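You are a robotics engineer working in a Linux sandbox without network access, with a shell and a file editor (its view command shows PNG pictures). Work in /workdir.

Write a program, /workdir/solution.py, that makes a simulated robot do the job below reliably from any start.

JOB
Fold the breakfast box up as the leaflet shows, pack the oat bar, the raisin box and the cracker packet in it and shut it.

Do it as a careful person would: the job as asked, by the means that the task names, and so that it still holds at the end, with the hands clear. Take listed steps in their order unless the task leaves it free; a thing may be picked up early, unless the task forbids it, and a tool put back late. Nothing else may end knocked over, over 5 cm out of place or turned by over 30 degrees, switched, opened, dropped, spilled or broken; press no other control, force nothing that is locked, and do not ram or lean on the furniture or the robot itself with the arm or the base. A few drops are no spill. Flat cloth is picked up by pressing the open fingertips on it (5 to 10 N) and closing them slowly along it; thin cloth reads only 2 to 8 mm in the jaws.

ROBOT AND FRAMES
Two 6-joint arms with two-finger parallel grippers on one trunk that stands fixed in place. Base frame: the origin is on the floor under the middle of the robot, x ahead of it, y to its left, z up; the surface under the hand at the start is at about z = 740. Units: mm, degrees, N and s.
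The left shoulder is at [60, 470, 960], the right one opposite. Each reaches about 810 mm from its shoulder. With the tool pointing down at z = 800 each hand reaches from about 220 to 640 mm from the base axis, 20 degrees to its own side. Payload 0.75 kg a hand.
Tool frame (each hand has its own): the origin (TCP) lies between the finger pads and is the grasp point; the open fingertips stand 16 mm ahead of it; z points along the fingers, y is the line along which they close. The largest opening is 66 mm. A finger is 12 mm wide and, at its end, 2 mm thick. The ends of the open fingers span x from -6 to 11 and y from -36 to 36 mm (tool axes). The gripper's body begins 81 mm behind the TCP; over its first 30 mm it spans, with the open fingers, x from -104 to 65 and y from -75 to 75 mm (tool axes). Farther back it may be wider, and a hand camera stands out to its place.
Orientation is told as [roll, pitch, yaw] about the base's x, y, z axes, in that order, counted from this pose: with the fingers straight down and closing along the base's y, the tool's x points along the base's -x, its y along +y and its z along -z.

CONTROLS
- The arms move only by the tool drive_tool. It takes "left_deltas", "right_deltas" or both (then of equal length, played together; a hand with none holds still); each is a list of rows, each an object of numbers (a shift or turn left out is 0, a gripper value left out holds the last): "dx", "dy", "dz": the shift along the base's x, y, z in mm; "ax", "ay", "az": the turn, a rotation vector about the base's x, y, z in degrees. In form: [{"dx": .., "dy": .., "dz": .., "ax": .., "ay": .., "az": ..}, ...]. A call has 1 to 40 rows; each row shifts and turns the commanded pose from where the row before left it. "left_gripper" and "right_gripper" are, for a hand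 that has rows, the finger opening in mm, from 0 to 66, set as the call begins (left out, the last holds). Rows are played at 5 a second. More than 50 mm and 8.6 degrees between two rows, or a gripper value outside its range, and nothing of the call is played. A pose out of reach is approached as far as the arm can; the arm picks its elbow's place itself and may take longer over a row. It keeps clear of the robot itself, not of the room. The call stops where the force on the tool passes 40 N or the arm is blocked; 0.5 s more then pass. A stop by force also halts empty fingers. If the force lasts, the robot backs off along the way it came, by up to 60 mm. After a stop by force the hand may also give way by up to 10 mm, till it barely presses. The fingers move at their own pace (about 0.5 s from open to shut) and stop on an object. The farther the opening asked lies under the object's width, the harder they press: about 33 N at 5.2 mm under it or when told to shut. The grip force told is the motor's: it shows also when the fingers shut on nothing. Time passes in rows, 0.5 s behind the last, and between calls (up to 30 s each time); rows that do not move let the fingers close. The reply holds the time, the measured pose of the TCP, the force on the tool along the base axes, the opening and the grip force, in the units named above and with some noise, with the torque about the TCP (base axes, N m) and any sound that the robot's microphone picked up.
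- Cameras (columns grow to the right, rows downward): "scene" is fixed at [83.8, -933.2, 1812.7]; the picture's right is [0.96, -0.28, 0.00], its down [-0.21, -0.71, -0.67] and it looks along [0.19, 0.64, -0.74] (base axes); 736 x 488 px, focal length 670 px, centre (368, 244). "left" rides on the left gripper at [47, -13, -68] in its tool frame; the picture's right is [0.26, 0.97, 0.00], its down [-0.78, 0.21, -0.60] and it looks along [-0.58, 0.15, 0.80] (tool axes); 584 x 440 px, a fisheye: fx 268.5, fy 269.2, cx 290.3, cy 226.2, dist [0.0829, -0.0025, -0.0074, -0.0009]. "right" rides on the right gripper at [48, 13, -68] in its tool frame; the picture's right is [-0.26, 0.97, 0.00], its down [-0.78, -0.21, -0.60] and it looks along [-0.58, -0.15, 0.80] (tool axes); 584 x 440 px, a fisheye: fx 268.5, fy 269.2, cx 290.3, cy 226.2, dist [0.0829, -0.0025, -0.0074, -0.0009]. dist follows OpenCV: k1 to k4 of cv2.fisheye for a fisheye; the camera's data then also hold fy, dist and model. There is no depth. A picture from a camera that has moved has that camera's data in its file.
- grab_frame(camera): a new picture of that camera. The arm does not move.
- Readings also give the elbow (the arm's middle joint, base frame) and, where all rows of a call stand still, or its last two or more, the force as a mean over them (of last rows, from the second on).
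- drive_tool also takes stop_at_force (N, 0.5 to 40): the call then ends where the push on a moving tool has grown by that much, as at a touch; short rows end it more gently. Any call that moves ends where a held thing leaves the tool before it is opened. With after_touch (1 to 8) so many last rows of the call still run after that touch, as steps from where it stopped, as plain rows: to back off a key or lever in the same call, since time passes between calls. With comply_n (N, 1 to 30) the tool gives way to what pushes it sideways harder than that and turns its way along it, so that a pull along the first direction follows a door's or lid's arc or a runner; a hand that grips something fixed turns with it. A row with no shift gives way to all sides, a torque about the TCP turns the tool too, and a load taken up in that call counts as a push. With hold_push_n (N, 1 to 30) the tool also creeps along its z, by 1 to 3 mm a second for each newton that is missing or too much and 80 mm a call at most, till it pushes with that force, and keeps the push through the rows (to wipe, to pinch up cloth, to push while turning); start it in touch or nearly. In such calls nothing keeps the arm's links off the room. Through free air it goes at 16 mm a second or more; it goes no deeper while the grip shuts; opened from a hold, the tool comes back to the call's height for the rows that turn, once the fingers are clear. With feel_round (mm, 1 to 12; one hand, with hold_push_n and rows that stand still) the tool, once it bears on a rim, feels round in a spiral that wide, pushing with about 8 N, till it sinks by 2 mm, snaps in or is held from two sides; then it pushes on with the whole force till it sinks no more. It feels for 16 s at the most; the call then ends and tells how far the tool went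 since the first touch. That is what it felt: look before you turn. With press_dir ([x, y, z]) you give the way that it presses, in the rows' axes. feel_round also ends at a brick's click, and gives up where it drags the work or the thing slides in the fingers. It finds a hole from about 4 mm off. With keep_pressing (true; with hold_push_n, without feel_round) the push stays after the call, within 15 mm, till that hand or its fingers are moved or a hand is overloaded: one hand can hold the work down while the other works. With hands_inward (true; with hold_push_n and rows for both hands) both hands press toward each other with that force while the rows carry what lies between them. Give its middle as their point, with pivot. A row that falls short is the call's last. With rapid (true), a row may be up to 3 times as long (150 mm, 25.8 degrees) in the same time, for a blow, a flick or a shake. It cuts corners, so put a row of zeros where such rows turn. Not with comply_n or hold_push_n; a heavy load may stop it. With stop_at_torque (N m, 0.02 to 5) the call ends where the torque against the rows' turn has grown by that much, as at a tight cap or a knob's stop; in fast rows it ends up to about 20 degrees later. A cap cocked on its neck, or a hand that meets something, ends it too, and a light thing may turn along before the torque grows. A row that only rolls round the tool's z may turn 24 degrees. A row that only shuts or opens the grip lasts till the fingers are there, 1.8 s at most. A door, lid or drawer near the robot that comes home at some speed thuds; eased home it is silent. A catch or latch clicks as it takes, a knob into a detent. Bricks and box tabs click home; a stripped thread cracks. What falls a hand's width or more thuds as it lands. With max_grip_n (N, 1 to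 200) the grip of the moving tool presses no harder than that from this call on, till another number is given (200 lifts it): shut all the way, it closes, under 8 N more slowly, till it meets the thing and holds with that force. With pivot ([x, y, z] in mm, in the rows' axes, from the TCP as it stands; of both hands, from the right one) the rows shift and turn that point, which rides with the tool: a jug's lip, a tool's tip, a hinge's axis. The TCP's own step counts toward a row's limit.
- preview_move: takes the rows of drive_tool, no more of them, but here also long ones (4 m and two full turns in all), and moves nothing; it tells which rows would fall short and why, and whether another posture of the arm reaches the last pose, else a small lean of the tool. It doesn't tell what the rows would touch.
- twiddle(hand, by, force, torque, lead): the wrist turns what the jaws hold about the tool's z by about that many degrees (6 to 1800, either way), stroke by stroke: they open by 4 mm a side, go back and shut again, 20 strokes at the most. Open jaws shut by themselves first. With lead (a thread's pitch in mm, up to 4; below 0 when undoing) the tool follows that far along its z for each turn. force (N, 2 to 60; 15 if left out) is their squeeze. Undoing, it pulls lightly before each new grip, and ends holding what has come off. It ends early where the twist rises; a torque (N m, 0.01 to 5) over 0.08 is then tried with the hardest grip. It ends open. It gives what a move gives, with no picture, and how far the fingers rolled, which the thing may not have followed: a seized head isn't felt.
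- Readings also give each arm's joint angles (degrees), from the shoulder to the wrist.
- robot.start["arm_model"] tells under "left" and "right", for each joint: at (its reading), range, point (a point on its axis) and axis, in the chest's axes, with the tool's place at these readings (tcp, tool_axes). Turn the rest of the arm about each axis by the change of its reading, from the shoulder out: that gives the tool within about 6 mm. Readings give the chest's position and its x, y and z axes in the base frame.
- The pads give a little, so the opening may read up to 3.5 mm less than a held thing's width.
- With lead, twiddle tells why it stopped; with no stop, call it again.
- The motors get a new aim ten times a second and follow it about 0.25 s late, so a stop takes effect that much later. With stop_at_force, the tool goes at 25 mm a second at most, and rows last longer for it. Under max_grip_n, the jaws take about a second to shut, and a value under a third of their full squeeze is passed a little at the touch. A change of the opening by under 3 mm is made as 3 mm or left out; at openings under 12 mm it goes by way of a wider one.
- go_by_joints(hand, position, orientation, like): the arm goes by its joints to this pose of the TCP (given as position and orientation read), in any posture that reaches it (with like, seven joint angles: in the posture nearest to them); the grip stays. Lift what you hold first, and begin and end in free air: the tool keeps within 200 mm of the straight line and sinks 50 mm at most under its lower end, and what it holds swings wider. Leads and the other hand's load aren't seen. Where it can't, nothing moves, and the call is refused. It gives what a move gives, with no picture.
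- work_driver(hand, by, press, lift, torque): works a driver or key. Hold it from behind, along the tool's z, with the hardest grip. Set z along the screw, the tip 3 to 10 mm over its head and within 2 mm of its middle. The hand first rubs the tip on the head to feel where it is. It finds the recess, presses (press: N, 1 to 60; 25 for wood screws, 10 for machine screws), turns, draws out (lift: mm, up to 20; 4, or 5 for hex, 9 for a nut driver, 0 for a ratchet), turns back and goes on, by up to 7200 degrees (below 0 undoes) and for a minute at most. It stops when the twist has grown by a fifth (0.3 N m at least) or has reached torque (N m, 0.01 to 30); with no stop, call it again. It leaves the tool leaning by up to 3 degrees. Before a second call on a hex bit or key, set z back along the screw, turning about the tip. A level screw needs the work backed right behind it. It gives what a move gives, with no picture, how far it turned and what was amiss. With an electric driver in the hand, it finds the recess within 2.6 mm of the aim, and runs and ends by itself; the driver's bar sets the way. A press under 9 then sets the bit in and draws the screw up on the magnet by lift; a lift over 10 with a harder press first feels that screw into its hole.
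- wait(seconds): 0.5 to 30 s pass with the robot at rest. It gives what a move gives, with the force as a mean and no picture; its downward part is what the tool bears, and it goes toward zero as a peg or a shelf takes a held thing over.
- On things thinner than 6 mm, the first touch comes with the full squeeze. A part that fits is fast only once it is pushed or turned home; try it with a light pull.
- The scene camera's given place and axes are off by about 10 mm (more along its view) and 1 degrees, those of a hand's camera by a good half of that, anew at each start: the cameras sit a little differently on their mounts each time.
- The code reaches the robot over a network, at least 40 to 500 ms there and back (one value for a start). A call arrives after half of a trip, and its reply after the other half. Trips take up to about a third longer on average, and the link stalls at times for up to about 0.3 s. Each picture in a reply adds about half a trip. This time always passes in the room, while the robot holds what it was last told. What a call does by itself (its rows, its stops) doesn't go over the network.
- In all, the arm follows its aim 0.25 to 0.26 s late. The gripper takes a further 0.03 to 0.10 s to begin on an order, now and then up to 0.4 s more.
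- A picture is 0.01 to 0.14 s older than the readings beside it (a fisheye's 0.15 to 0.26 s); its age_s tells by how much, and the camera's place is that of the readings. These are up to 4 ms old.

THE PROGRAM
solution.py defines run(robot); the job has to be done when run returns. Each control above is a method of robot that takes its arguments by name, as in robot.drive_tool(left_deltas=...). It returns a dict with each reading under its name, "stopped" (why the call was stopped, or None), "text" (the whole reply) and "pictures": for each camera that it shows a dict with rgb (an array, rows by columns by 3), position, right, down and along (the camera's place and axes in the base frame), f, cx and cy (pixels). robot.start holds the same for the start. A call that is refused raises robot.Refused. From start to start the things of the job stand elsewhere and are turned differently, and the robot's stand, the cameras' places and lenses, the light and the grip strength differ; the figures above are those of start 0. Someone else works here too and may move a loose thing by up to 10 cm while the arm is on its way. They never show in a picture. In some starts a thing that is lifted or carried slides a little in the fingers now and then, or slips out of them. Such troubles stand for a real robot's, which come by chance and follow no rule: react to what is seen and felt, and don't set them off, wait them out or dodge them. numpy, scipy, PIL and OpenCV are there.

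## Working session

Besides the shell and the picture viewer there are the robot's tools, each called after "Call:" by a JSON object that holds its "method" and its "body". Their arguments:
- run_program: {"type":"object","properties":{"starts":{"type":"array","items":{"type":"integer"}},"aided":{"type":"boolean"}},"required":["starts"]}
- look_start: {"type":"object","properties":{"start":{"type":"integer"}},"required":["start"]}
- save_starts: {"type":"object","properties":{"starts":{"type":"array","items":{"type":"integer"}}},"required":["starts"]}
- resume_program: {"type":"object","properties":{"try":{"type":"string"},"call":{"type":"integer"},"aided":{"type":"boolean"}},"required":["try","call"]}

Start 0 reads:
time_s: 0.0
left_position: [313.2, 164.2, 1050.2]
left_orientation: [0.7, 0.5, -0.2]
left_wrist_force: [-0.6, -0.3, -1.2]
left_ft_torque: [-0.01, -0.02, 0.01]
left_width: 65.9
left_gripper_force: 0.0
left_joint angles: [50.4, 7.9, 0.0, 82.0, 0.0, 91.1, 50.2]
left_elbow: [124.1, 393.0, 1249.1]
right_position: [341.7, -85.2, 969.6]
right_orientation: [-0.8, 0.5, 0.2]
right_wrist_force: [0.3, 0.4, 0.2]
right_ft_torque: [-0.01, -0.01, -0.02]
right_width: 65.9
right_gripper_force: 0.0
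right_joint angles: [53.8, 25.4, 0.0, 71.5, -0.1, 84.0, 53.6]
right_elbow: [168.1, -323.2, 1205.0]
chest position: [0.2, -0.1, 960.1]
chest axes: [[1.0, -0.0004, 0.0], [0.0004, 1.0, 0.0], [0.0, 0.0, 1.0]]
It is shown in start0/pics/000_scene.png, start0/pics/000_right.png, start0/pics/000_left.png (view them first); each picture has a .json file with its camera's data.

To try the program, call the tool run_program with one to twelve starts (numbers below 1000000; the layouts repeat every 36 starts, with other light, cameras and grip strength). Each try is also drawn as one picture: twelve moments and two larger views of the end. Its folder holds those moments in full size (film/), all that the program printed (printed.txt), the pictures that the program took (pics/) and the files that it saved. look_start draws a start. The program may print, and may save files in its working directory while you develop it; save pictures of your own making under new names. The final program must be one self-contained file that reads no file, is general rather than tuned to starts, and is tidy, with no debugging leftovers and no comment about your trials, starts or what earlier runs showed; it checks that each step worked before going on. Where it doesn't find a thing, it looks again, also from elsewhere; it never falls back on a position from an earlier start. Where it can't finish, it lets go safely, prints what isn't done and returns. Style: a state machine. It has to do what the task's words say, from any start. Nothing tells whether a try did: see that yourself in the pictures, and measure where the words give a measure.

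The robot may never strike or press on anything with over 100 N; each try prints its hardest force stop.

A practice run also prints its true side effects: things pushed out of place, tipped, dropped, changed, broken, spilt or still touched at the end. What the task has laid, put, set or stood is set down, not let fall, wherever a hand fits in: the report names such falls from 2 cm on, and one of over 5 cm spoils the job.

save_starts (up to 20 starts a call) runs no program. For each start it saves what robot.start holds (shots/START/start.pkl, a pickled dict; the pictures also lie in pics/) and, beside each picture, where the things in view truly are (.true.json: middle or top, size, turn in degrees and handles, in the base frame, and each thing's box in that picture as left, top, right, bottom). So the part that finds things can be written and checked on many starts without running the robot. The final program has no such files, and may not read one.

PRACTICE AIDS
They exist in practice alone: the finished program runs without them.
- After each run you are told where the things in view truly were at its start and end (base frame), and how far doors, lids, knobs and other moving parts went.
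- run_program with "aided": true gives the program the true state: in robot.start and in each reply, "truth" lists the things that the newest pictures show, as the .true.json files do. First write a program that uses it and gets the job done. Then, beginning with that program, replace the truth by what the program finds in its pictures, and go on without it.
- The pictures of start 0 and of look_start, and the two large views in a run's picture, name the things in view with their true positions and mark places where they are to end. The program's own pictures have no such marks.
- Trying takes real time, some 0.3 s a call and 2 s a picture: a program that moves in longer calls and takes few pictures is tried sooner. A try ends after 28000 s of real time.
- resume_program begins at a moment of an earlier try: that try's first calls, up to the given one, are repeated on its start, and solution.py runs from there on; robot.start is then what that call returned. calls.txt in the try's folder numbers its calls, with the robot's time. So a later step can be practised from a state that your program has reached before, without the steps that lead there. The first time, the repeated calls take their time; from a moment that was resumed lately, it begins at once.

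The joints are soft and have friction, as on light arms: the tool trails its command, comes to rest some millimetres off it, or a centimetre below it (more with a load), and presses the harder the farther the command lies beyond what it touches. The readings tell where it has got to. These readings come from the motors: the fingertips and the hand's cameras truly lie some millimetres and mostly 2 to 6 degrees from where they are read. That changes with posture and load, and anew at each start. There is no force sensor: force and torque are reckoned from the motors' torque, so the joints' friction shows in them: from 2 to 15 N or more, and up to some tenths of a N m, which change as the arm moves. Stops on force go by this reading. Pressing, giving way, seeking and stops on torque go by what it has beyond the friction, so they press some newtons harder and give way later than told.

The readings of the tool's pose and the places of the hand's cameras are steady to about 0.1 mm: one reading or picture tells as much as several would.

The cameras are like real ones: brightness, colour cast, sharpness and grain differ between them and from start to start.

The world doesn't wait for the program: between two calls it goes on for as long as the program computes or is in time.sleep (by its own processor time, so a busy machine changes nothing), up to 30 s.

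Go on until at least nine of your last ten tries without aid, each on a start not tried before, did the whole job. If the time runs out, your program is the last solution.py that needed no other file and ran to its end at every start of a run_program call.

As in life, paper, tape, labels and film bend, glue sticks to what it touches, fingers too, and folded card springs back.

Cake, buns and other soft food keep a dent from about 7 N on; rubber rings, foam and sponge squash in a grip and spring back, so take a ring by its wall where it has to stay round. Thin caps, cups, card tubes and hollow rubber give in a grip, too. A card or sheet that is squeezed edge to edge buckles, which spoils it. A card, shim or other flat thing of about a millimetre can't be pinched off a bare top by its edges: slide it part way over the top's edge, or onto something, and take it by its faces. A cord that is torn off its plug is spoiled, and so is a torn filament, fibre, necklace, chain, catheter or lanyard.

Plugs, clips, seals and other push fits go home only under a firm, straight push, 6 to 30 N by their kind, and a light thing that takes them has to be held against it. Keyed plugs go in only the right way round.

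```bash
cd /workdir; ls -laR . | head -60; cat start0/pics/*.json; nproc; free -g; python3 -V
```

```text
.:
total 16
drwxr-xr-x  4 agent agent 4096 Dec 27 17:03 .
drwxr-xr-x 22 root  root  4096 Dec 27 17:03 ..
drwxr-xr-x  2 agent agent 4096 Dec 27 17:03 pics
drwxr-xr-x  3 agent agent 4096 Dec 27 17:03 start0

./pics:
total 8
drwxr-xr-x 2 agent agent 4096 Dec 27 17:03 .
drwxr-xr-x 4 agent agent 4096 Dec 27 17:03 ..

./start0:
total 12
drwxr-xr-x 3 agent agent 4096 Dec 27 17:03 .
drwxr-xr-x 4 agent agent 4096 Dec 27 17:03 ..
drwxr-xr-x 2 agent agent 4096 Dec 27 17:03 pics

./start0/pics:
total 1252
drwxr-xr-x 2 agent agent   4096 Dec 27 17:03 .
drwxr-xr-x 3 agent agent   4096 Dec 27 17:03 ..
-rw-r--r-- 1 agent agent    272 Jan  1  1970 000_left.json
-rw-r--r-- 1 agent agent 344395 Jan  1  1970 000_left.png
-rw-r--r-- 1 agent agent    276 Jan  1  1970 000_right.json
-rw-r--r-- 1 agent agent 354449 Jan  1  1970 000_right.png
-rw-r--r-- 1 agent agent    193 Jan  1  1970 000_scene.json
-rw-r--r-- 1 agent agent 554296 Jan  1  1970 000_scene.png
{"position": [267.1, 151.6, 1119.9], "right": [-0.253, 0.9674, 0.0125], "down": [0.7825, 0.197, 0.5907], "along": [0.5689, 0.1592, -0.8068], "f": 268.5, "cx": 290.3, "cy": 226.2, "fy": 269.2, "dist": [0.0829, -0.0025, -0.0074, -0.0009], "model": "fisheye", "age_s": 0.176}{"position": [294.5, -73.1, 1037.0], "right": [0.2522, 0.9675, -0.0168], "down": [0.7821, -0.1936, 0.5923], "along": [0.5699, -0.1625, -0.8055], "f": 268.5, "cx": 290.3, "cy": 226.2, "fy": 269.2, "dist": [0.0829, -0.0025, -0.0074, -0.0009], "model": "fisheye", "age_s": 0.212}{"position": [83.8, -933.2, 1812.7], "right": [0.9586, -0.2847, 0.0], "down": [-0.212, -0.7139, -0.6673], "along": [0.19, 0.6397, -0.7447], "f": 670.4, "cx": 368.0, "cy": 244.0, "age_s": 0.108}2
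               total        used        free      shared  buff/cache   available
Mem:               3           0           3           0           0           3
Swap:              0           0           0
Python 3.13.15
```

View /workdir/start0/pics/000_scene.png

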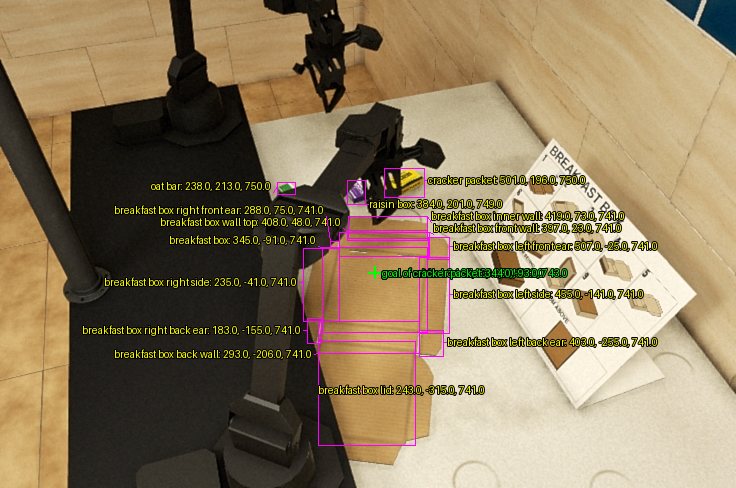

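View /workdir/start0/pics/000_right.png

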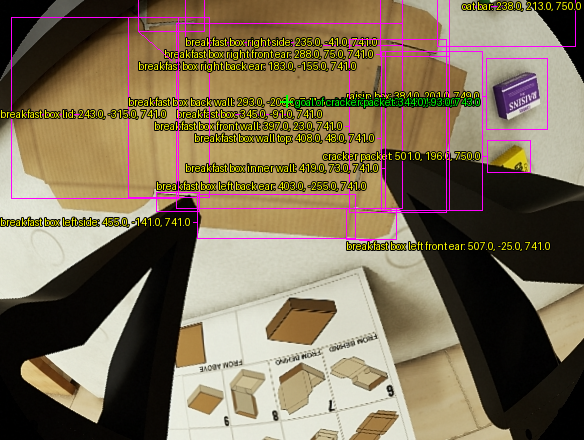

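View /workdir/start0/pics/000_left.png

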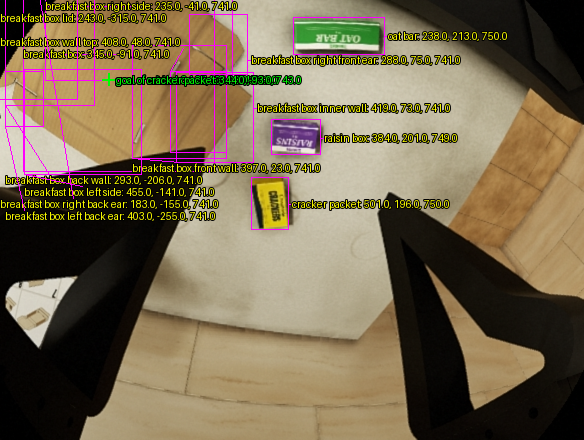

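Call:
{"method": "save_starts", "body": {"starts": [0,1,2,3,4,5,6,7,8,9,10,11,12,13,14,15,16,17,18,19]}}

```text
shots/0: start.pkl, pics/000_scene.true.json, pics/000_right.true.json, pics/000_left.true.json
shots/1: start.pkl, pics/000_scene.true.json, pics/000_right.true.json, pics/000_left.true.json
shots/2: start.pkl, pics/000_scene.true.json, pics/000_right.true.json, pics/000_left.true.json
shots/3: start.pkl, pics/000_scene.true.json, pics/000_right.true.json, pics/000_left.true.json
shots/4: start.pkl, pics/000_scene.true.json, pics/000_right.true.json, pics/000_left.true.json
shots/5: start.pkl, pics/000_scene.true.json, pics/000_right.true.json, pics/000_left.true.json
shots/6: start.pkl, pics/000_scene.true.json, pics/000_right.true.json, pics/000_left.true.json
shots/7: start.pkl, pics/000_scene.true.json, pics/000_right.true.json, pics/000_left.true.json
shots/8: start.pkl, pics/000_scene.true.json, pics/000_right.true.json, pics/000_left.true.json
shots/9: start.pkl, pics/000_scene.true.json, pics/000_right.true.json, pics/000_left.true.json
shots/10: start.pkl, pics/000_scene.true.json, pics/000_right.true.json, pics/000_left.true.json
shots/11: start.pkl, pics/000_scene.true.json, pics/000_right.true.json, pics/000_left.true.json
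shots/12: start.pkl, pics/000_scene.true.json, pics/000_right.true.json, pics/000_left.true.json
shots/13: start.pkl, pics/000_scene.true.json, pics/000_right.true.json, pics/000_left.true.json
shots/14: start.pkl, pics/000_scene.true.json, pics/000_right.true.json, pics/000_left.true.json
shots/15: start.pkl, pics/000_scene.true.json, pics/000_right.true.json, pics/000_left.true.json
shots/16: start.pkl, pics/000_scene.true.json, pics/000_right.true.json, pics/000_left.true.json
shots/17: start.pkl, pics/000_scene.true.json, pics/000_right.true.json, pics/000_left.true.json
shots/18: start.pkl, pics/000_scene.true.json, pics/000_right.true.json, pics/000_left.true.json
shots/19: start.pkl, pics/000_scene.true.json, pics/000_right.true.json, pics/000_left.true.json
```

```bash
cd /workdir; ls shots/0 shots/0/pics; python3 -c "
import json,pickle
t=json.load(open('shots/0/pics/000_scene.true.json'))
if isinstance(t,dict):
    print(t.keys())
    for k,v in t.items():
        if isinstance(v,list):
            for x in v: print(x)
        else: print(k,v)
else:
    for x in t: print(x)
s=pickle.load(open('shots/0/start.pkl','rb'))
for k,v in s.items():
    if k!='pictures': print(k,v)
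"
```

```text
shots/0:
pics
start.pkl

shots/0/pics:
000_left.json
000_left.png
000_left.true.json
000_right.json
000_right.png
000_right.true.json
000_scene.json
000_scene.png
000_scene.true.json
dict_keys(['time_s', 'things'])
time_s 0.0
{'name': 'breakfast box', 'centre': [345.0, -91.0, 741.0], 'size': [193.0, 203.0, 3.0], 'yaw': 156.0, 'tilt': 0, 'foot_top_z': [740.0, 743.0], 'box': [322, 247, 427, 332]}
{'name': 'oat bar', 'centre': [238.0, 213.0, 750.0], 'size': [105.0, 36.0, 20.0], 'yaw': -72.0, 'tilt': 0, 'foot_top_z': [740.0, 760.0], 'box': [277, 182, 295, 194]}
{'name': 'breakfast box inside', 'top': [344.0, -93.0, 743.0], 'size': [166.0, 166.0], 'yaw': 156.0}
{'name': 'raisin box', 'centre': [384.0, 201.0, 749.0], 'size': [62.0, 42.0, 19.0], 'yaw': -80.0, 'tilt': 0, 'foot_top_z': [740.0, 759.0], 'box': [347, 180, 365, 204]}
{'name': 'cracker packet', 'centre': [501.0, 196.0, 750.0], 'size': [85.0, 50.0, 20.0], 'yaw': 21.0, 'tilt': 0, 'foot_top_z': [740.0, 760.0], 'box': [384, 168, 424, 197]}
{'name': 'breakfast box right side', 'centre': [235.0, -41.0, 741.0], 'moves': 'turns', 'axis': [0.41, 0.91, 0.0], 'pivot': [257.0, -51.0, 741.0], 'now': 0.0, 'shut_open': [90.0, 0.0], 'box': [303, 248, 339, 321]}
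{'name': 'breakfast box front wall', 'centre': [397.0, 23.0, 741.0], 'moves': 'turns', 'axis': [0.91, -0.41, 0.0], 'pivot': [387.0, 1.0, 741.0], 'now': -0.0, 'shut_open': [90.0, 0.0], 'box': [339, 232, 429, 256]}
{'name': 'breakfast box back wall', 'centre': [293.0, -206.0, 741.0], 'moves': 'turns', 'axis': [-0.91, 0.41, 0.0], 'pivot': [303.0, -184.0, 741.0], 'now': -0.0, 'shut_open': [90.0, 0.0], 'box': [318, 321, 419, 353]}
{'name': 'breakfast box left side', 'centre': [455.0, -141.0, 741.0], 'moves': 'turns', 'axis': [-0.41, -0.91, 0.0], 'pivot': [433.0, -131.0, 741.0], 'now': 0.0, 'shut_open': [90.0, 0.0], 'box': [419, 257, 449, 333]}
{'name': 'breakfast box wall top', 'centre': [408.0, 48.0, 741.0], 'moves': 'turns', 'axis': [0.91, -0.41, 0.0], 'pivot': [406.0, 45.0, 741.0], 'now': 0.0, 'shut_open': [90.0, 0.0], 'box': [347, 230, 427, 240]}
{'name': 'breakfast box right front ear', 'centre': [288.0, 75.0, 741.0], 'handles': [[301.0, 94.0, 741.0]], 'moves': 'turns', 'axis': [0.91, -0.41, 0.0], 'pivot': [275.0, 48.0, 741.0], 'now': -0.0, 'shut_open': [90.0, 0.0], 'box': [330, 241, 339, 248]}
{'name': 'breakfast box right back ear', 'centre': [183.0, -155.0, 741.0], 'handles': [[179.0, -176.0, 741.0]], 'moves': 'turns', 'axis': [-0.91, 0.41, 0.0], 'pivot': [194.0, -131.0, 741.0], 'now': 0.0, 'shut_open': [90.0, 0.0], 'box': [307, 318, 321, 343]}
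{'name': 'breakfast box inner wall', 'centre': [419.0, 73.0, 741.0], 'handles': [[425.0, 87.0, 741.0]], 'moves': 'turns', 'axis': [0.91, -0.41, 0.0], 'pivot': [409.0, 51.0, 741.0], 'now': 0.0, 'shut_open': [90.0, 0.0], 'box': [348, 216, 427, 238]}
{'name': 'breakfast box left front ear', 'centre': [507.0, -25.0, 741.0], 'handles': [[508.0, 0.0, 741.0]], 'moves': 'turns', 'axis': [0.91, -0.41, 0.0], 'pivot': [496.0, -52.0, 741.0], 'now': -0.0, 'shut_open': [90.0, 0.0], 'box': [428, 237, 449, 259]}
{'name': 'breakfast box left back ear', 'centre': [403.0, -255.0, 741.0], 'handles': [[385.0, -270.0, 741.0]], 'moves': 'turns', 'axis': [-0.91, 0.41, 0.0], 'pivot': [415.0, -231.0, 741.0], 'now': 0.0, 'shut_open': [90.0, 0.0], 'box': [419, 330, 443, 356]}
{'name': 'breakfast box lid', 'centre': [243.0, -315.0, 741.0], 'moves': 'turns', 'axis': [-0.91, 0.41, 0.0], 'pivot': [283.0, -227.0, 741.0], 'now': 0.0, 'shut_open': [90.0, 0.0], 'box': [318, 341, 415, 445]}
stopped None
text time_s: 0.0
left_position: [313.2, 164.2, 1050.2]
left_orientation: [0.7, 0.5, -0.2]
left_wrist_force: [-0.6, -0.3, -1.2]
left_ft_torque: [-0.01, -0.02, 0.01]
left_width: 65.9
left_gripper_force: 0.0
left_joint angles: [50.4, 7.9, 0.0, 82.0, 0.0, 91.1, 50.2]
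left_elbow: [124.1, 393.0, 1249.1]
right_position: [341.7, -85.2, 969.6]
right_orientation: [-0.8, 0.5, 0.2]
right_wrist_force: [0.3, 0.4, 0.2]
right_ft_torque: [-0.01, -0.01, -0.02]
right_width: 65.9
right_gripper_force: 0.0
right_joint angles: [53.8, 25.4, 0.0, 71.5, -0.1, 84.0, 53.6]
right_elbow: [168.1, -323.2, 1205.0]
chest position: [0.2, -0.1, 960.1]
chest axes: [[1.0, -0.0004, 0.0], [0.0004, 1.0, 0.0], [0.0, 0.0, 1.0]]
time_s 0.0
left_position [313.2, 164.2, 1050.2]
left_orientation [0.7, 0.5, -0.2]
left_wrist_force [-0.6, -0.3, -1.2]
left_ft_torque [-0.01, -0.02, 0.01]
left_width 65.9
left_gripper_force 0.0
left_joint angles [50.4, 7.9, 0.0, 82.0, 0.0, 91.1, 50.2]
left_elbow [124.1, 393.0, 1249.1]
right_position [341.7, -85.2, 969.6]
right_orientation [-0.8, 0.5, 0.2]
right_wrist_force [0.3, 0.4, 0.2]
right_ft_torque [-0.01, -0.01, -0.02]
right_width 65.9
right_gripper_force 0.0
right_joint angles [53.8, 25.4, 0.0, 71.5, -0.1, 84.0, 53.6]
right_elbow [168.1, -323.2, 1205.0]
chest position [0.2, -0.1, 960.1]
chest axes [[1.0, -0.0004, 0.0], [0.0004, 1.0, 0.0], [0.0, 0.0, 1.0]]
arm_model {'left': {'at': [50.36, 7.85, 0.0, 81.96, 0.02, 91.06, 50.16], 'range': [[-175.0, 175.0], [-104.0, 70.0], [0.0, 0.0], [2.0, 178.0], [-175.0, 175.0], [-105.0, 126.0], [-175.0, 175.0]], 'point': [[60.0, 470.0, -48.1], [60.0, 470.0, 0.0], [60.0, 470.0, 0.0], [123.8, 393.0, 289.0], [251.4, 239.0, 289.7], [315.2, 162.0, 290.0], [314.1, 163.2, 185.3]], 'axis': [[0.0, 0.0, -1.0], [0.7701, 0.6379, 0.0], [0.0, 0.0, 0.0], [0.7701, 0.6379, 0.0], [-0.6379, 0.7701, -0.0033], [0.7701, 0.6379, -0.0003], [0.0099, -0.0115, 0.9999]], 'slides': [False, False, False, False, False, False, False], 'tcp': [313.3, 164.3, 90.3], 'tool_axes': [[-1.0, 0.0026, 0.0092], [0.0027, 0.9999, 0.0115], [-0.0091, 0.0115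, -0.9999]]}, 'right': {'at': [53.83, 25.39, 0.0, 71.5, -0.06, 84.04, 53.56], 'range': [[-175.0, 175.0], [-104.0, 70.0], [0.0, 0.0], [2.0, 178.0], [-175.0, 175.0], [-105.0, 126.0], [-175.0, 175.0]], 'point': [[60.0, -470.0, -48.0], [60.0, -470.0, 0.0], [60.0, -470.0, 0.0], [167.7, -322.7, 245.5], [284.9, -162.4, 221.5], [343.5, -82.3, 209.5], [342.5, -83.7, 104.8]], 'axis': [[0.0, 0.0, 1.0], [-0.8073, 0.5902, 0.0], [0.0, 0.0, 0.0], [-0.8073, 0.5902, 0.0], [0.5859, 0.8014, -0.1199], [-0.8073, 0.5901, -0.001], [-0.0088, -0.0137, -0.9999]], 'slides': [False, False, False, False, False, False, False], 'tcp': [341.8, -85.0, 9.8], 'tool_axes': [[-1.0, -0.004, 0.008], [-0.0041, 0.9999, -0.0137], [-0.008, -0.0137, -0.9999]]}}
```

```bash
cd /workdir; python3 -c "
import json,pickle
for i in range(20):
    T={}
    for c in ['scene','left','right']:
        for x in json.load(open(f'shots/{i}/pics/000_{c}.true.json'))['things']: T[x['name']]=x
    s=pickle.load(open(f'shots/{i}/start.pkl','rb'))
    print(i,*[(n[:7],T[n]['centre'],T[n]['size'],T[n]['yaw']) for n in ['breakfast box','oat bar','raisin box','cracker packet'] if n in T], len(T))
    print('    ',s['left_position'],s['right_position'],s['pictures']['scene']['position'])
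"
python3 -c "
import cv2,numpy as np
ims=[cv2.imread(f'/workdir/shots/{i}/pics/000_scene.png') for i in range(12)]
cv2.imwrite('/workdir/pics/m.png',np.vstack([np.hstack(ims[r*3:r*3+3]) for r in range(4)]))
"
```

```text
0 ('breakfa', [345.0, -91.0, 741.0], [193.0, 203.0, 3.0], 156.0) ('oat bar', [238.0, 213.0, 750.0], [105.0, 36.0, 20.0], -72.0) ('raisin ', [384.0, 201.0, 749.0], [62.0, 42.0, 19.0], -80.0) ('cracker', [501.0, 196.0, 750.0], [85.0, 50.0, 20.0], 21.0) 16
     [313.2, 164.2, 1050.2] [341.7, -85.2, 969.6] [  83.8 -933.2 1812.7]
1 ('breakfa', [297.0, -42.0, 741.0], [193.0, 203.0, 3.0], 159.0) ('oat bar', [374.0, 444.0, 750.0], [105.0, 36.0, 20.0], -178.0) ('raisin ', [284.0, 334.0, 749.0], [62.0, 42.0, 19.0], -128.0) ('cracker', [483.0, 199.0, 750.0], [85.0, 50.0, 20.0], -101.0) 16
     [395.3, 351.1, 1050.2] [350.4, -34.4, 984.4] [ 369.1 -852.8 1383.5]
2 ('breakfa', [403.0, -248.0, 741.0], [193.0, 203.0, 3.0], -174.0) ('oat bar', [256.0, 19.0, 750.0], [105.0, 36.0, 20.0], -67.0) ('raisin ', [588.0, 141.0, 749.0], [62.0, 42.0, 19.0], -73.0) ('cracker', [338.0, 147.0, 750.0], [85.0, 50.0, 20.0], -64.0) 16
     [338.2, 99.2, 1016.5] [356.9, -216.6, 1065.4] [-232.6  345.9 1966.2]
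3 ('breakfa', [464.0, -266.0, 741.0], [193.0, 203.0, 3.0], -172.0) ('oat bar', [506.0, 202.0, 750.0], [105.0, 36.0, 20.0], 112.0) ('raisin ', [305.0, 15.0, 749.0], [62.0, 42.0, 19.0], -134.0) ('cracker', [364.0, 107.0, 750.0], [85.0, 50.0, 20.0], -175.0) 16
     [347.7, 55.4, 1025.8] [390.7, -272.5, 1022.8] [ 249.9 -958.6 1438.8]
4 ('breakfa', [301.0, -195.0, 741.0], [193.0, 203.0, 3.0], -173.0) ('oat bar', [253.0, 106.0, 750.0], [105.0, 36.0, 20.0], 101.0) ('raisin ', [344.0, 79.0, 749.0], [62.0, 42.0, 19.0], 42.0) ('cracker', [466.0, 225.0, 750.0], [85.0, 50.0, 20.0], -52.0) 16
     [335.1, 110.8, 1008.2] [320.1, -149.0, 1059.6] [ 168.2 -760.5 1605.4]
5 ('breakfa', [337.0, -155.0, 741.0], [193.0, 203.0, 3.0], -165.0) ('oat bar', [391.0, 140.0, 750.0], [105.0, 36.0, 20.0], -165.0) ('raisin ', [546.0, 119.0, 749.0], [62.0, 42.0, 19.0], -85.0) ('cracker', [448.0, 251.0, 750.0], [85.0, 50.0, 20.0], -105.0) 16
     [324.3, 141.4, 1030.2] [319.5, -149.7, 1043.8] [ 196.8 -150.3 1803.6]
6 ('breakfa', [475.0, -259.0, 741.0], [193.0, 203.0, 3.0], -159.0) ('oat bar', [328.0, 59.0, 750.0], [105.0, 36.0, 20.0], 82.0) ('raisin ', [482.0, 128.0, 749.0], [62.0, 42.0, 19.0], 49.0) ('cracker', [625.0, 79.0, 750.0], [85.0, 50.0, 20.0], 120.0) 16
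     [335.4, 108.5, 977.1] [374.3, -291.2, 970.2] [-113.   211.  1547.4]
7 ('breakfa', [345.0, -253.0, 741.0], [193.0, 203.0, 3.0], -167.0) ('oat bar', [371.0, 179.0, 750.0], [105.0, 36.0, 20.0], 144.0) ('raisin ', [502.0, 145.0, 749.0], [62.0, 42.0, 19.0], 68.0) ('cracker', [398.0, 76.0, 750.0], [85.0, 50.0, 20.0], -170.0) 16
     [379.7, 171.4, 980.3] [320.3, -147.7, 1027.4] [  125.6 -1185.9  1668.8]
8 ('breakfa', [383.0, -159.0, 741.0], [193.0, 203.0, 3.0], -160.0) ('oat bar', [528.0, 174.0, 750.0], [105.0, 36.0, 20.0], 154.0) ('raisin ', [526.0, 34.0, 749.0], [62.0, 42.0, 19.0], 112.0) ('cracker', [361.0, 187.0, 750.0], [85.0, 50.0, 20.0], 11.0) 16
     [277.8, 79.1, 1069.6] [367.2, -197.7, 1004.3] [  48.   505.7 1910.3]
9 ('breakfa', [478.0, 0.0, 741.0], [193.0, 203.0, 3.0], -168.0) ('oat bar', [336.0, 332.0, 750.0], [105.0, 36.0, 20.0], -125.0) ('raisin ', [592.0, 311.0, 749.0], [62.0, 42.0, 19.0], 118.0) ('cracker', [447.0, 304.0, 750.0], [85.0, 50.0, 20.0], -109.0) 16
     [316.9, 333.7, 1035.5] [349.7, -42.2, 1015.0] [-2.1000e+00  9.3560e+02  2.2415e+03]
10 ('breakfa', [335.0, -22.0, 741.0], [193.0, 203.0, 3.0], 175.0) ('oat bar', [253.0, 392.0, 750.0], [105.0, 36.0, 20.0], -6.0) ('raisin ', [420.0, 389.0, 749.0], [62.0, 42.0, 19.0], 81.0) ('cracker', [583.0, 158.0, 750.0], [85.0, 50.0, 20.0], 11.0) 16
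     [378.1, 391.9, 1058.8] [286.7, -17.8, 944.9] [ 342.6 -697.9 1481.6]
11 ('breakfa', [315.0, -186.0, 741.0], [193.0, 203.0, 3.0], 159.0) ('oat bar', [257.0, 163.0, 750.0], [105.0, 36.0, 20.0], 43.0) ('raisin ', [604.0, 107.0, 749.0], [62.0, 42.0, 19.0], 114.0) ('cracker', [414.0, 96.0, 750.0], [85.0, 50.0, 20.0], -106.0) 16
     [324.2, 140.5, 1029.8] [381.3, -168.0, 982.8] [ -425.9 -1182.7  2060.1]
12 ('breakfa', [431.0, -219.0, 741.0], [193.0, 203.0, 3.0], 150.0) ('oat bar', [498.0, 162.0, 750.0], [105.0, 36.0, 20.0], 15.0) ('raisin ', [468.0, 78.0, 749.0], [62.0, 42.0, 19.0], -36.0) ('cracker', [318.0, 116.0, 750.0], [85.0, 50.0, 20.0], -30.0) 16
     [276.9, 80.8, 1051.3] [414.9, -214.1, 981.2] [  22.  -878.6 1419.2]
13 ('breakfa', [478.0, -175.0, 741.0], [193.0, 203.0, 3.0], -161.0) ('oat bar', [555.0, 387.0, 750.0], [105.0, 36.0, 20.0], 158.0) ('raisin ', [468.0, 212.0, 749.0], [62.0, 42.0, 19.0], -141.0) ('cracker', [613.0, 109.0, 750.0], [85.0, 50.0, 20.0], -17.0) 16
     [362.3, 206.8, 1033.8] [398.0, -121.2, 966.1] [ 292.2 -830.7 1463.7]
14 ('breakfa', [341.0, -52.0, 741.0], [193.0, 203.0, 3.0], -161.0) ('oat bar', [404.0, 244.0, 750.0], [105.0, 36.0, 20.0], 15.0) ('raisin ', [527.0, 162.0, 749.0], [62.0, 42.0, 19.0], 107.0) ('cracker', [219.0, 286.0, 750.0], [85.0, 50.0, 20.0], -151.0) 16
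     [417.8, 294.7, 997.0] [278.8, -73.6, 945.8] [ 158.1 -790.5 1380.4]
15 ('breakfa', [320.0, -187.0, 741.0], [193.0, 203.0, 3.0], -177.0) ('oat bar', [451.0, 228.0, 750.0], [105.0, 36.0, 20.0], 112.0) ('raisin ', [300.0, 144.0, 749.0], [62.0, 42.0, 19.0], -66.0) ('cracker', [478.0, 47.0, 750.0], [85.0, 50.0, 20.0], -96.0) 16
     [374.5, 185.1, 1020.7] [324.7, -138.4, 1061.3] [ 275.8 -927.9 1381.4]
16 ('breakfa', [474.0, -218.0, 741.0], [193.0, 203.0, 3.0], 175.0) ('oat bar', [379.0, 204.0, 750.0], [105.0, 36.0, 20.0], -15.0) ('raisin ', [301.0, -3.0, 749.0], [62.0, 42.0, 19.0], -33.0) ('cracker', [620.0, 209.0, 750.0], [85.0, 50.0, 20.0], 81.0) 16
     [327.8, 132.1, 1001.1] [314.1, -160.7, 1032.6] [   7.1 -853.5 1442.1]
17 ('breakfa', [351.0, 16.0, 741.0], [193.0, 203.0, 3.0], -164.0) ('oat bar', [242.0, 282.0, 750.0], [105.0, 36.0, 20.0], 119.0) ('raisin ', [339.0, 329.0, 749.0], [62.0, 42.0, 19.0], -153.0) ('cracker', [522.0, 207.0, 750.0], [85.0, 50.0, 20.0], -14.0) 16
     [382.9, 404.6, 1028.7] [352.8, -21.7, 1022.4] [-430.8 -676.6 1662.2]
18 ('breakfa', [460.0, -187.0, 741.0], [193.0, 203.0, 3.0], -172.0) ('oat bar', [236.0, 118.0, 750.0], [105.0, 36.0, 20.0], 12.0) ('raisin ', [403.0, 281.0, 749.0], [62.0, 42.0, 19.0], 119.0) ('cracker', [397.0, 88.0, 750.0], [85.0, 50.0, 20.0], 49.0) 16
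     [334.7, 112.7, 1026.7] [328.1, -130.1, 990.2] [ 198.7 -850.7 1498.8]
19 ('breakfa', [306.0, -73.0, 741.0], [193.0, 203.0, 3.0], -175.0) ('oat bar', [254.0, 378.0, 750.0], [105.0, 36.0, 20.0], 13.0) ('raisin ', [420.0, 226.0, 749.0], [62.0, 42.0, 19.0], -86.0) ('cracker', [455.0, 330.0, 750.0], [85.0, 50.0, 20.0], -109.0) 16
     [321.7, 353.8, 1016.7] [351.7, -19.3, 970.0] [   5.7 -822.5 1367.5]
```

View /workdir/pics/m.png

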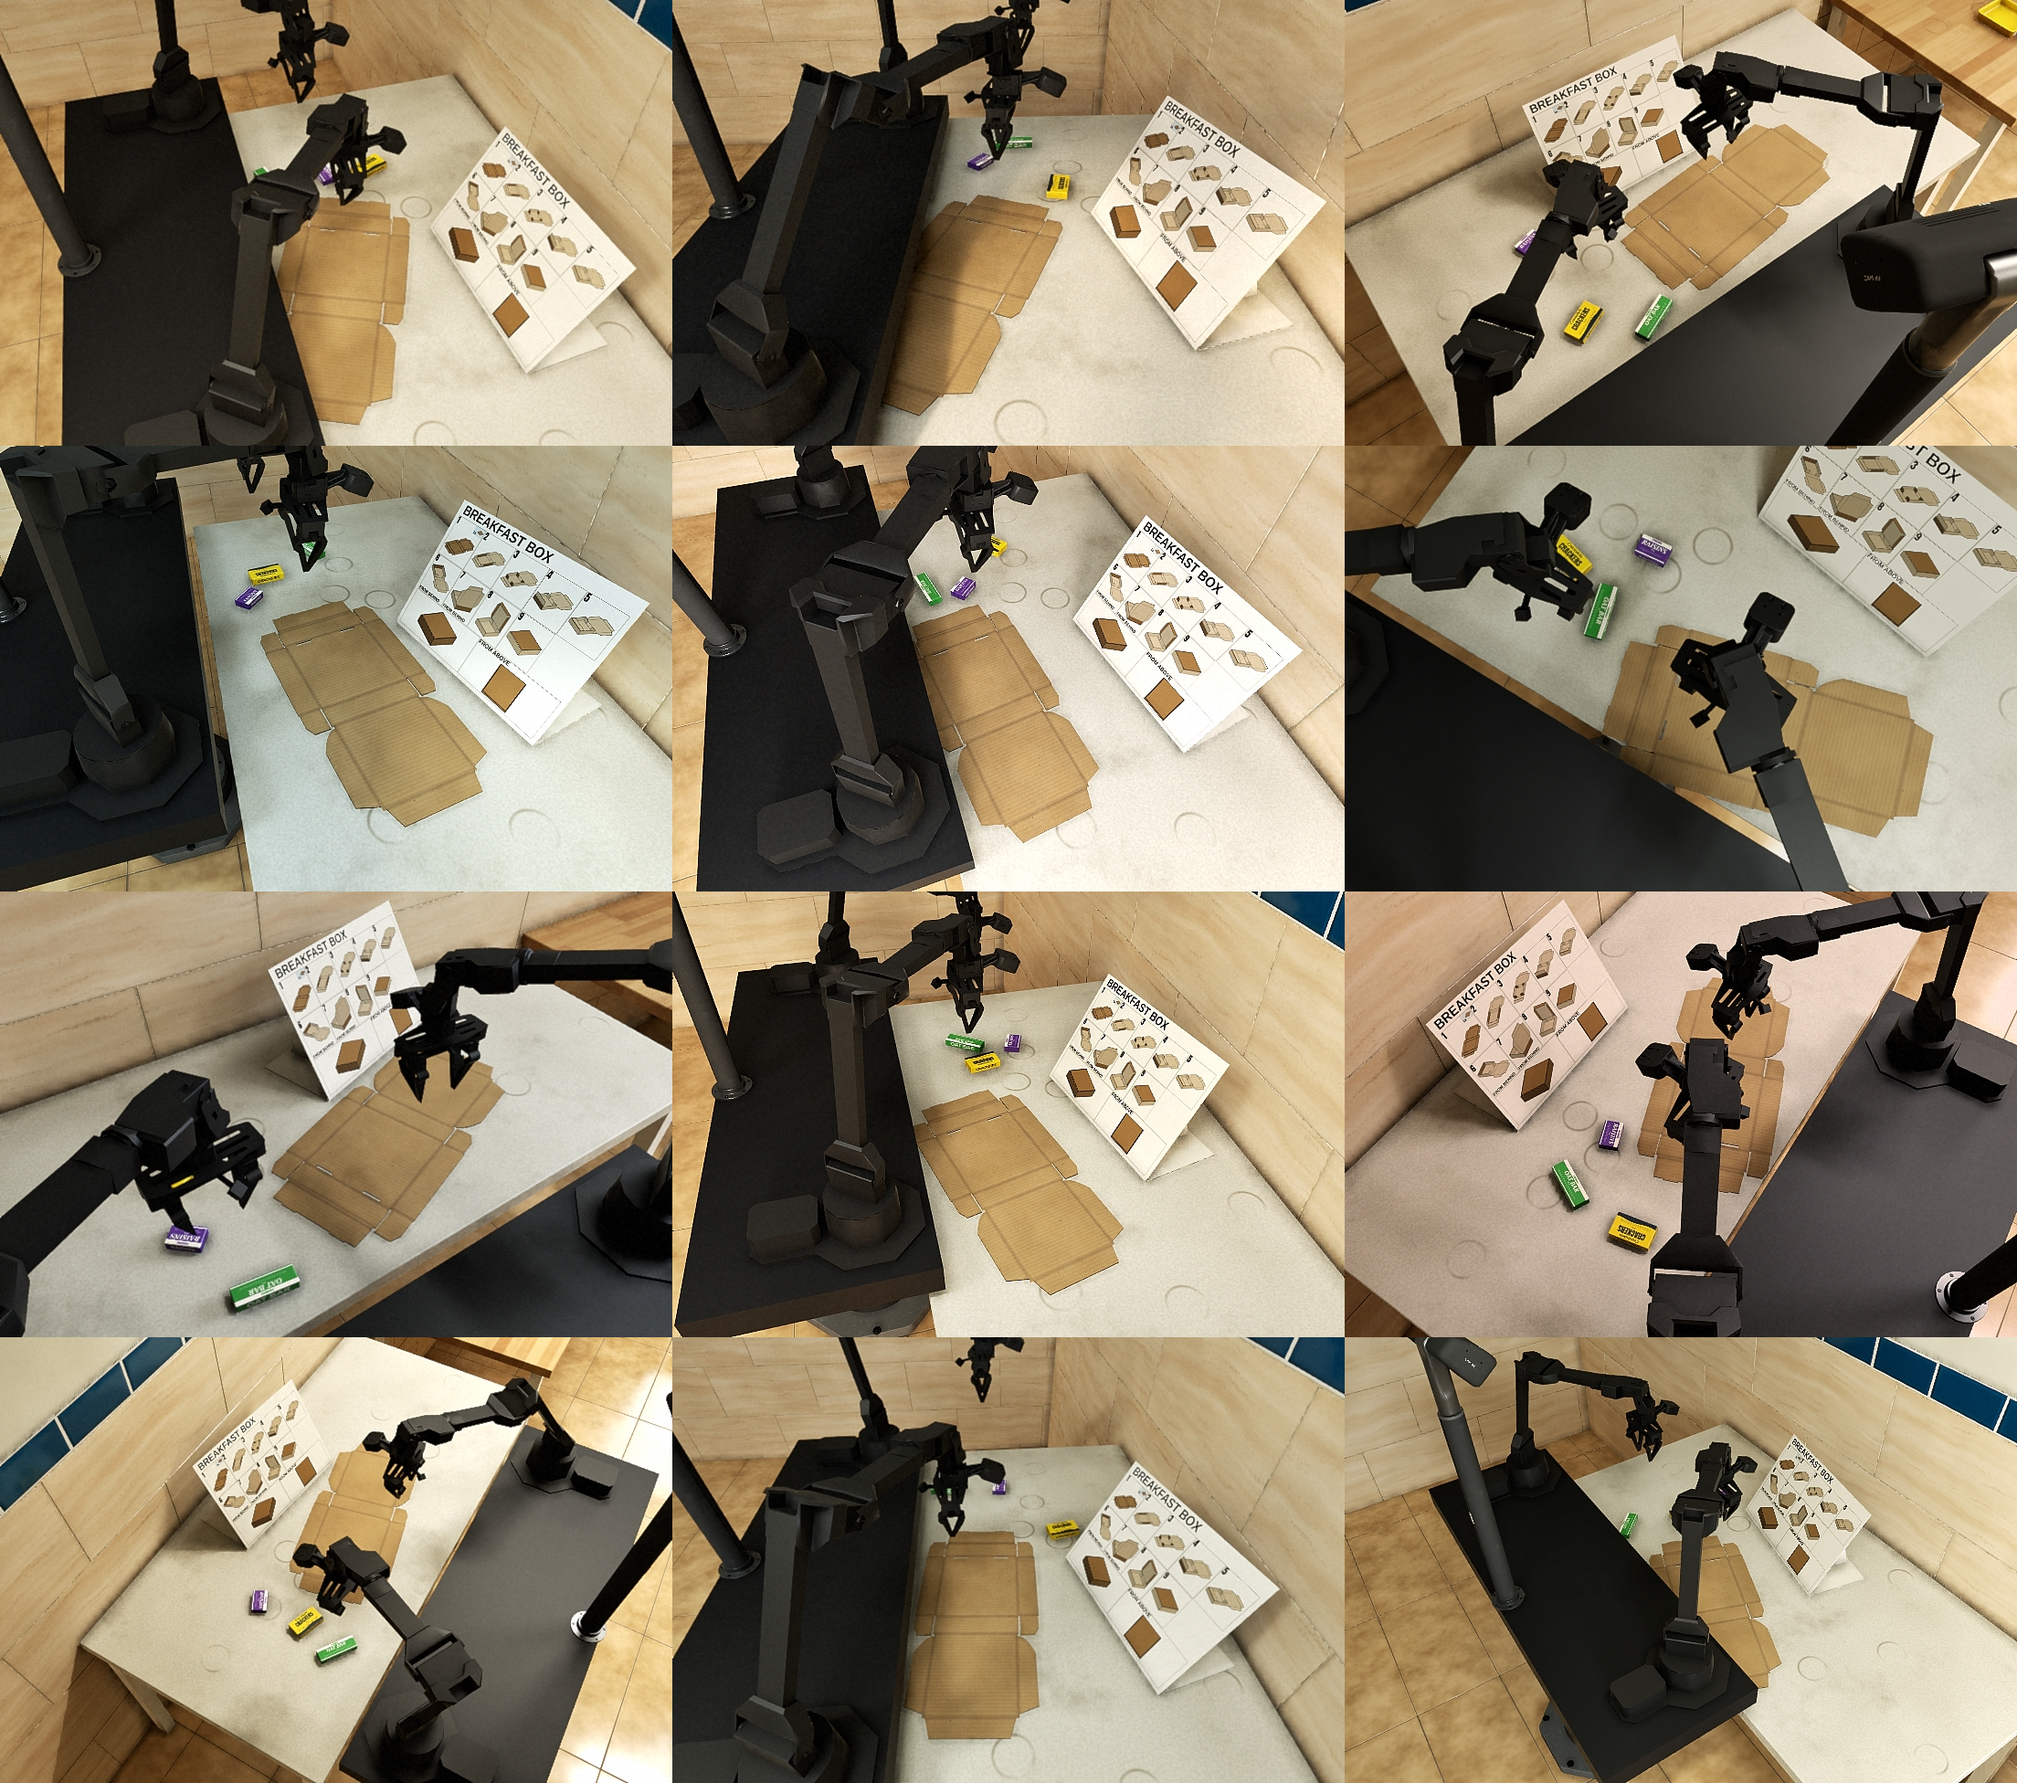

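```bash
cd /workdir; python3 -c "
import cv2,numpy as np
im=cv2.imread('shots/3/pics/000_scene.png')
src=np.float32([[507,58],[710,166],[584,327],[436,203]])
dst=np.float32([[0,0],[1200,0],[1200,1000],[0,1000]])
cv2.imwrite('pics/m.png',cv2.warpPerspective(im,cv2.getPerspectiveTransform(src,dst),(1200,1000),flags=cv2.INTER_CUBIC))
"
```

```text
(no output)
```

View /workdir/pics/m.png

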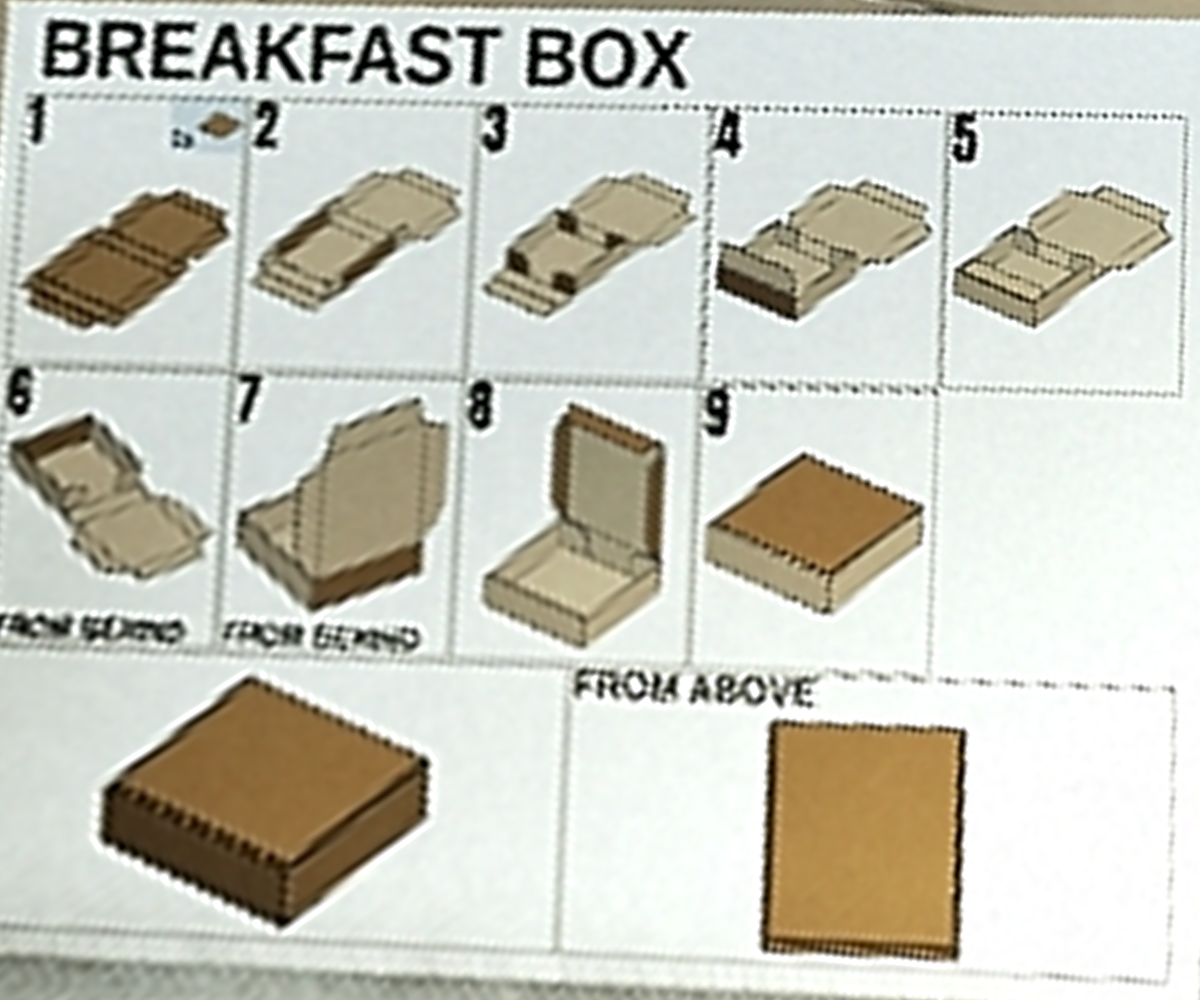

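```bash
cd /workdir; cat > solution.py <<'EOF'
import numpy as np, time, os
from scipy.spatial.transform import Rotation as Rot
def go(robot, r, hand, p, rpy, n=None):
    p0=np.array(r[hand+'_position']); R0=Rot.from_euler('xyz',r[hand+'_orientation'],degrees=True)
    R1=Rot.from_euler('xyz',rpy,degrees=True)
    d=np.array(p)-p0; w=(R1*R0.inv()).as_rotvec(degrees=True)
    n=int(max(np.linalg.norm(d)/30,np.linalg.norm(w)/6))+1
    row=dict(zip(['dx','dy','dz','ax','ay','az'],map(float,np.r_[d,w]/n)))
    t=time.time()
    r=robot.drive_tool(**{hand+'_deltas':[row]*n+[{}]*2})
    print(time.time()-t, r['text'], list(r['pictures'].keys()))
    return r
def run(robot):
    print(os.getcwd(), os.listdir('.'), os.path.exists('/workdir/shots'))
    print([a for a in dir(robot) if not a.startswith('_')])
    r=robot.start
    r=go(robot,r,'right',[380,-270,1000],[0,0,0])
    t=time.time()
    f=robot.grab_frame(camera='right'); print(time.time()-t, f.keys(), f['text'])
    r=go(robot,r,'right',[380,-270,870],[0,30,0])
    f=robot.grab_frame(camera='right')
    r=go(robot,r,'right',[380,-450,870],[0,30,0])
    f=robot.grab_frame(camera='right')
    r=go(robot,r,'right',[420,-170,870],[0,30,0])
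    f=robot.grab_frame(camera='right')
    r=go(robot,r,'right',[560,-290,930],[0,-20,0])
    f=robot.grab_frame(camera='right')
    r=go(robot,r,'right',[560,-200,930],[0,-20,0])
    f=robot.grab_frame(camera='right')
    f=robot.grab_frame(camera='scene')
    print(f.get('truth'))
EOF
```

```text
(no output)
```

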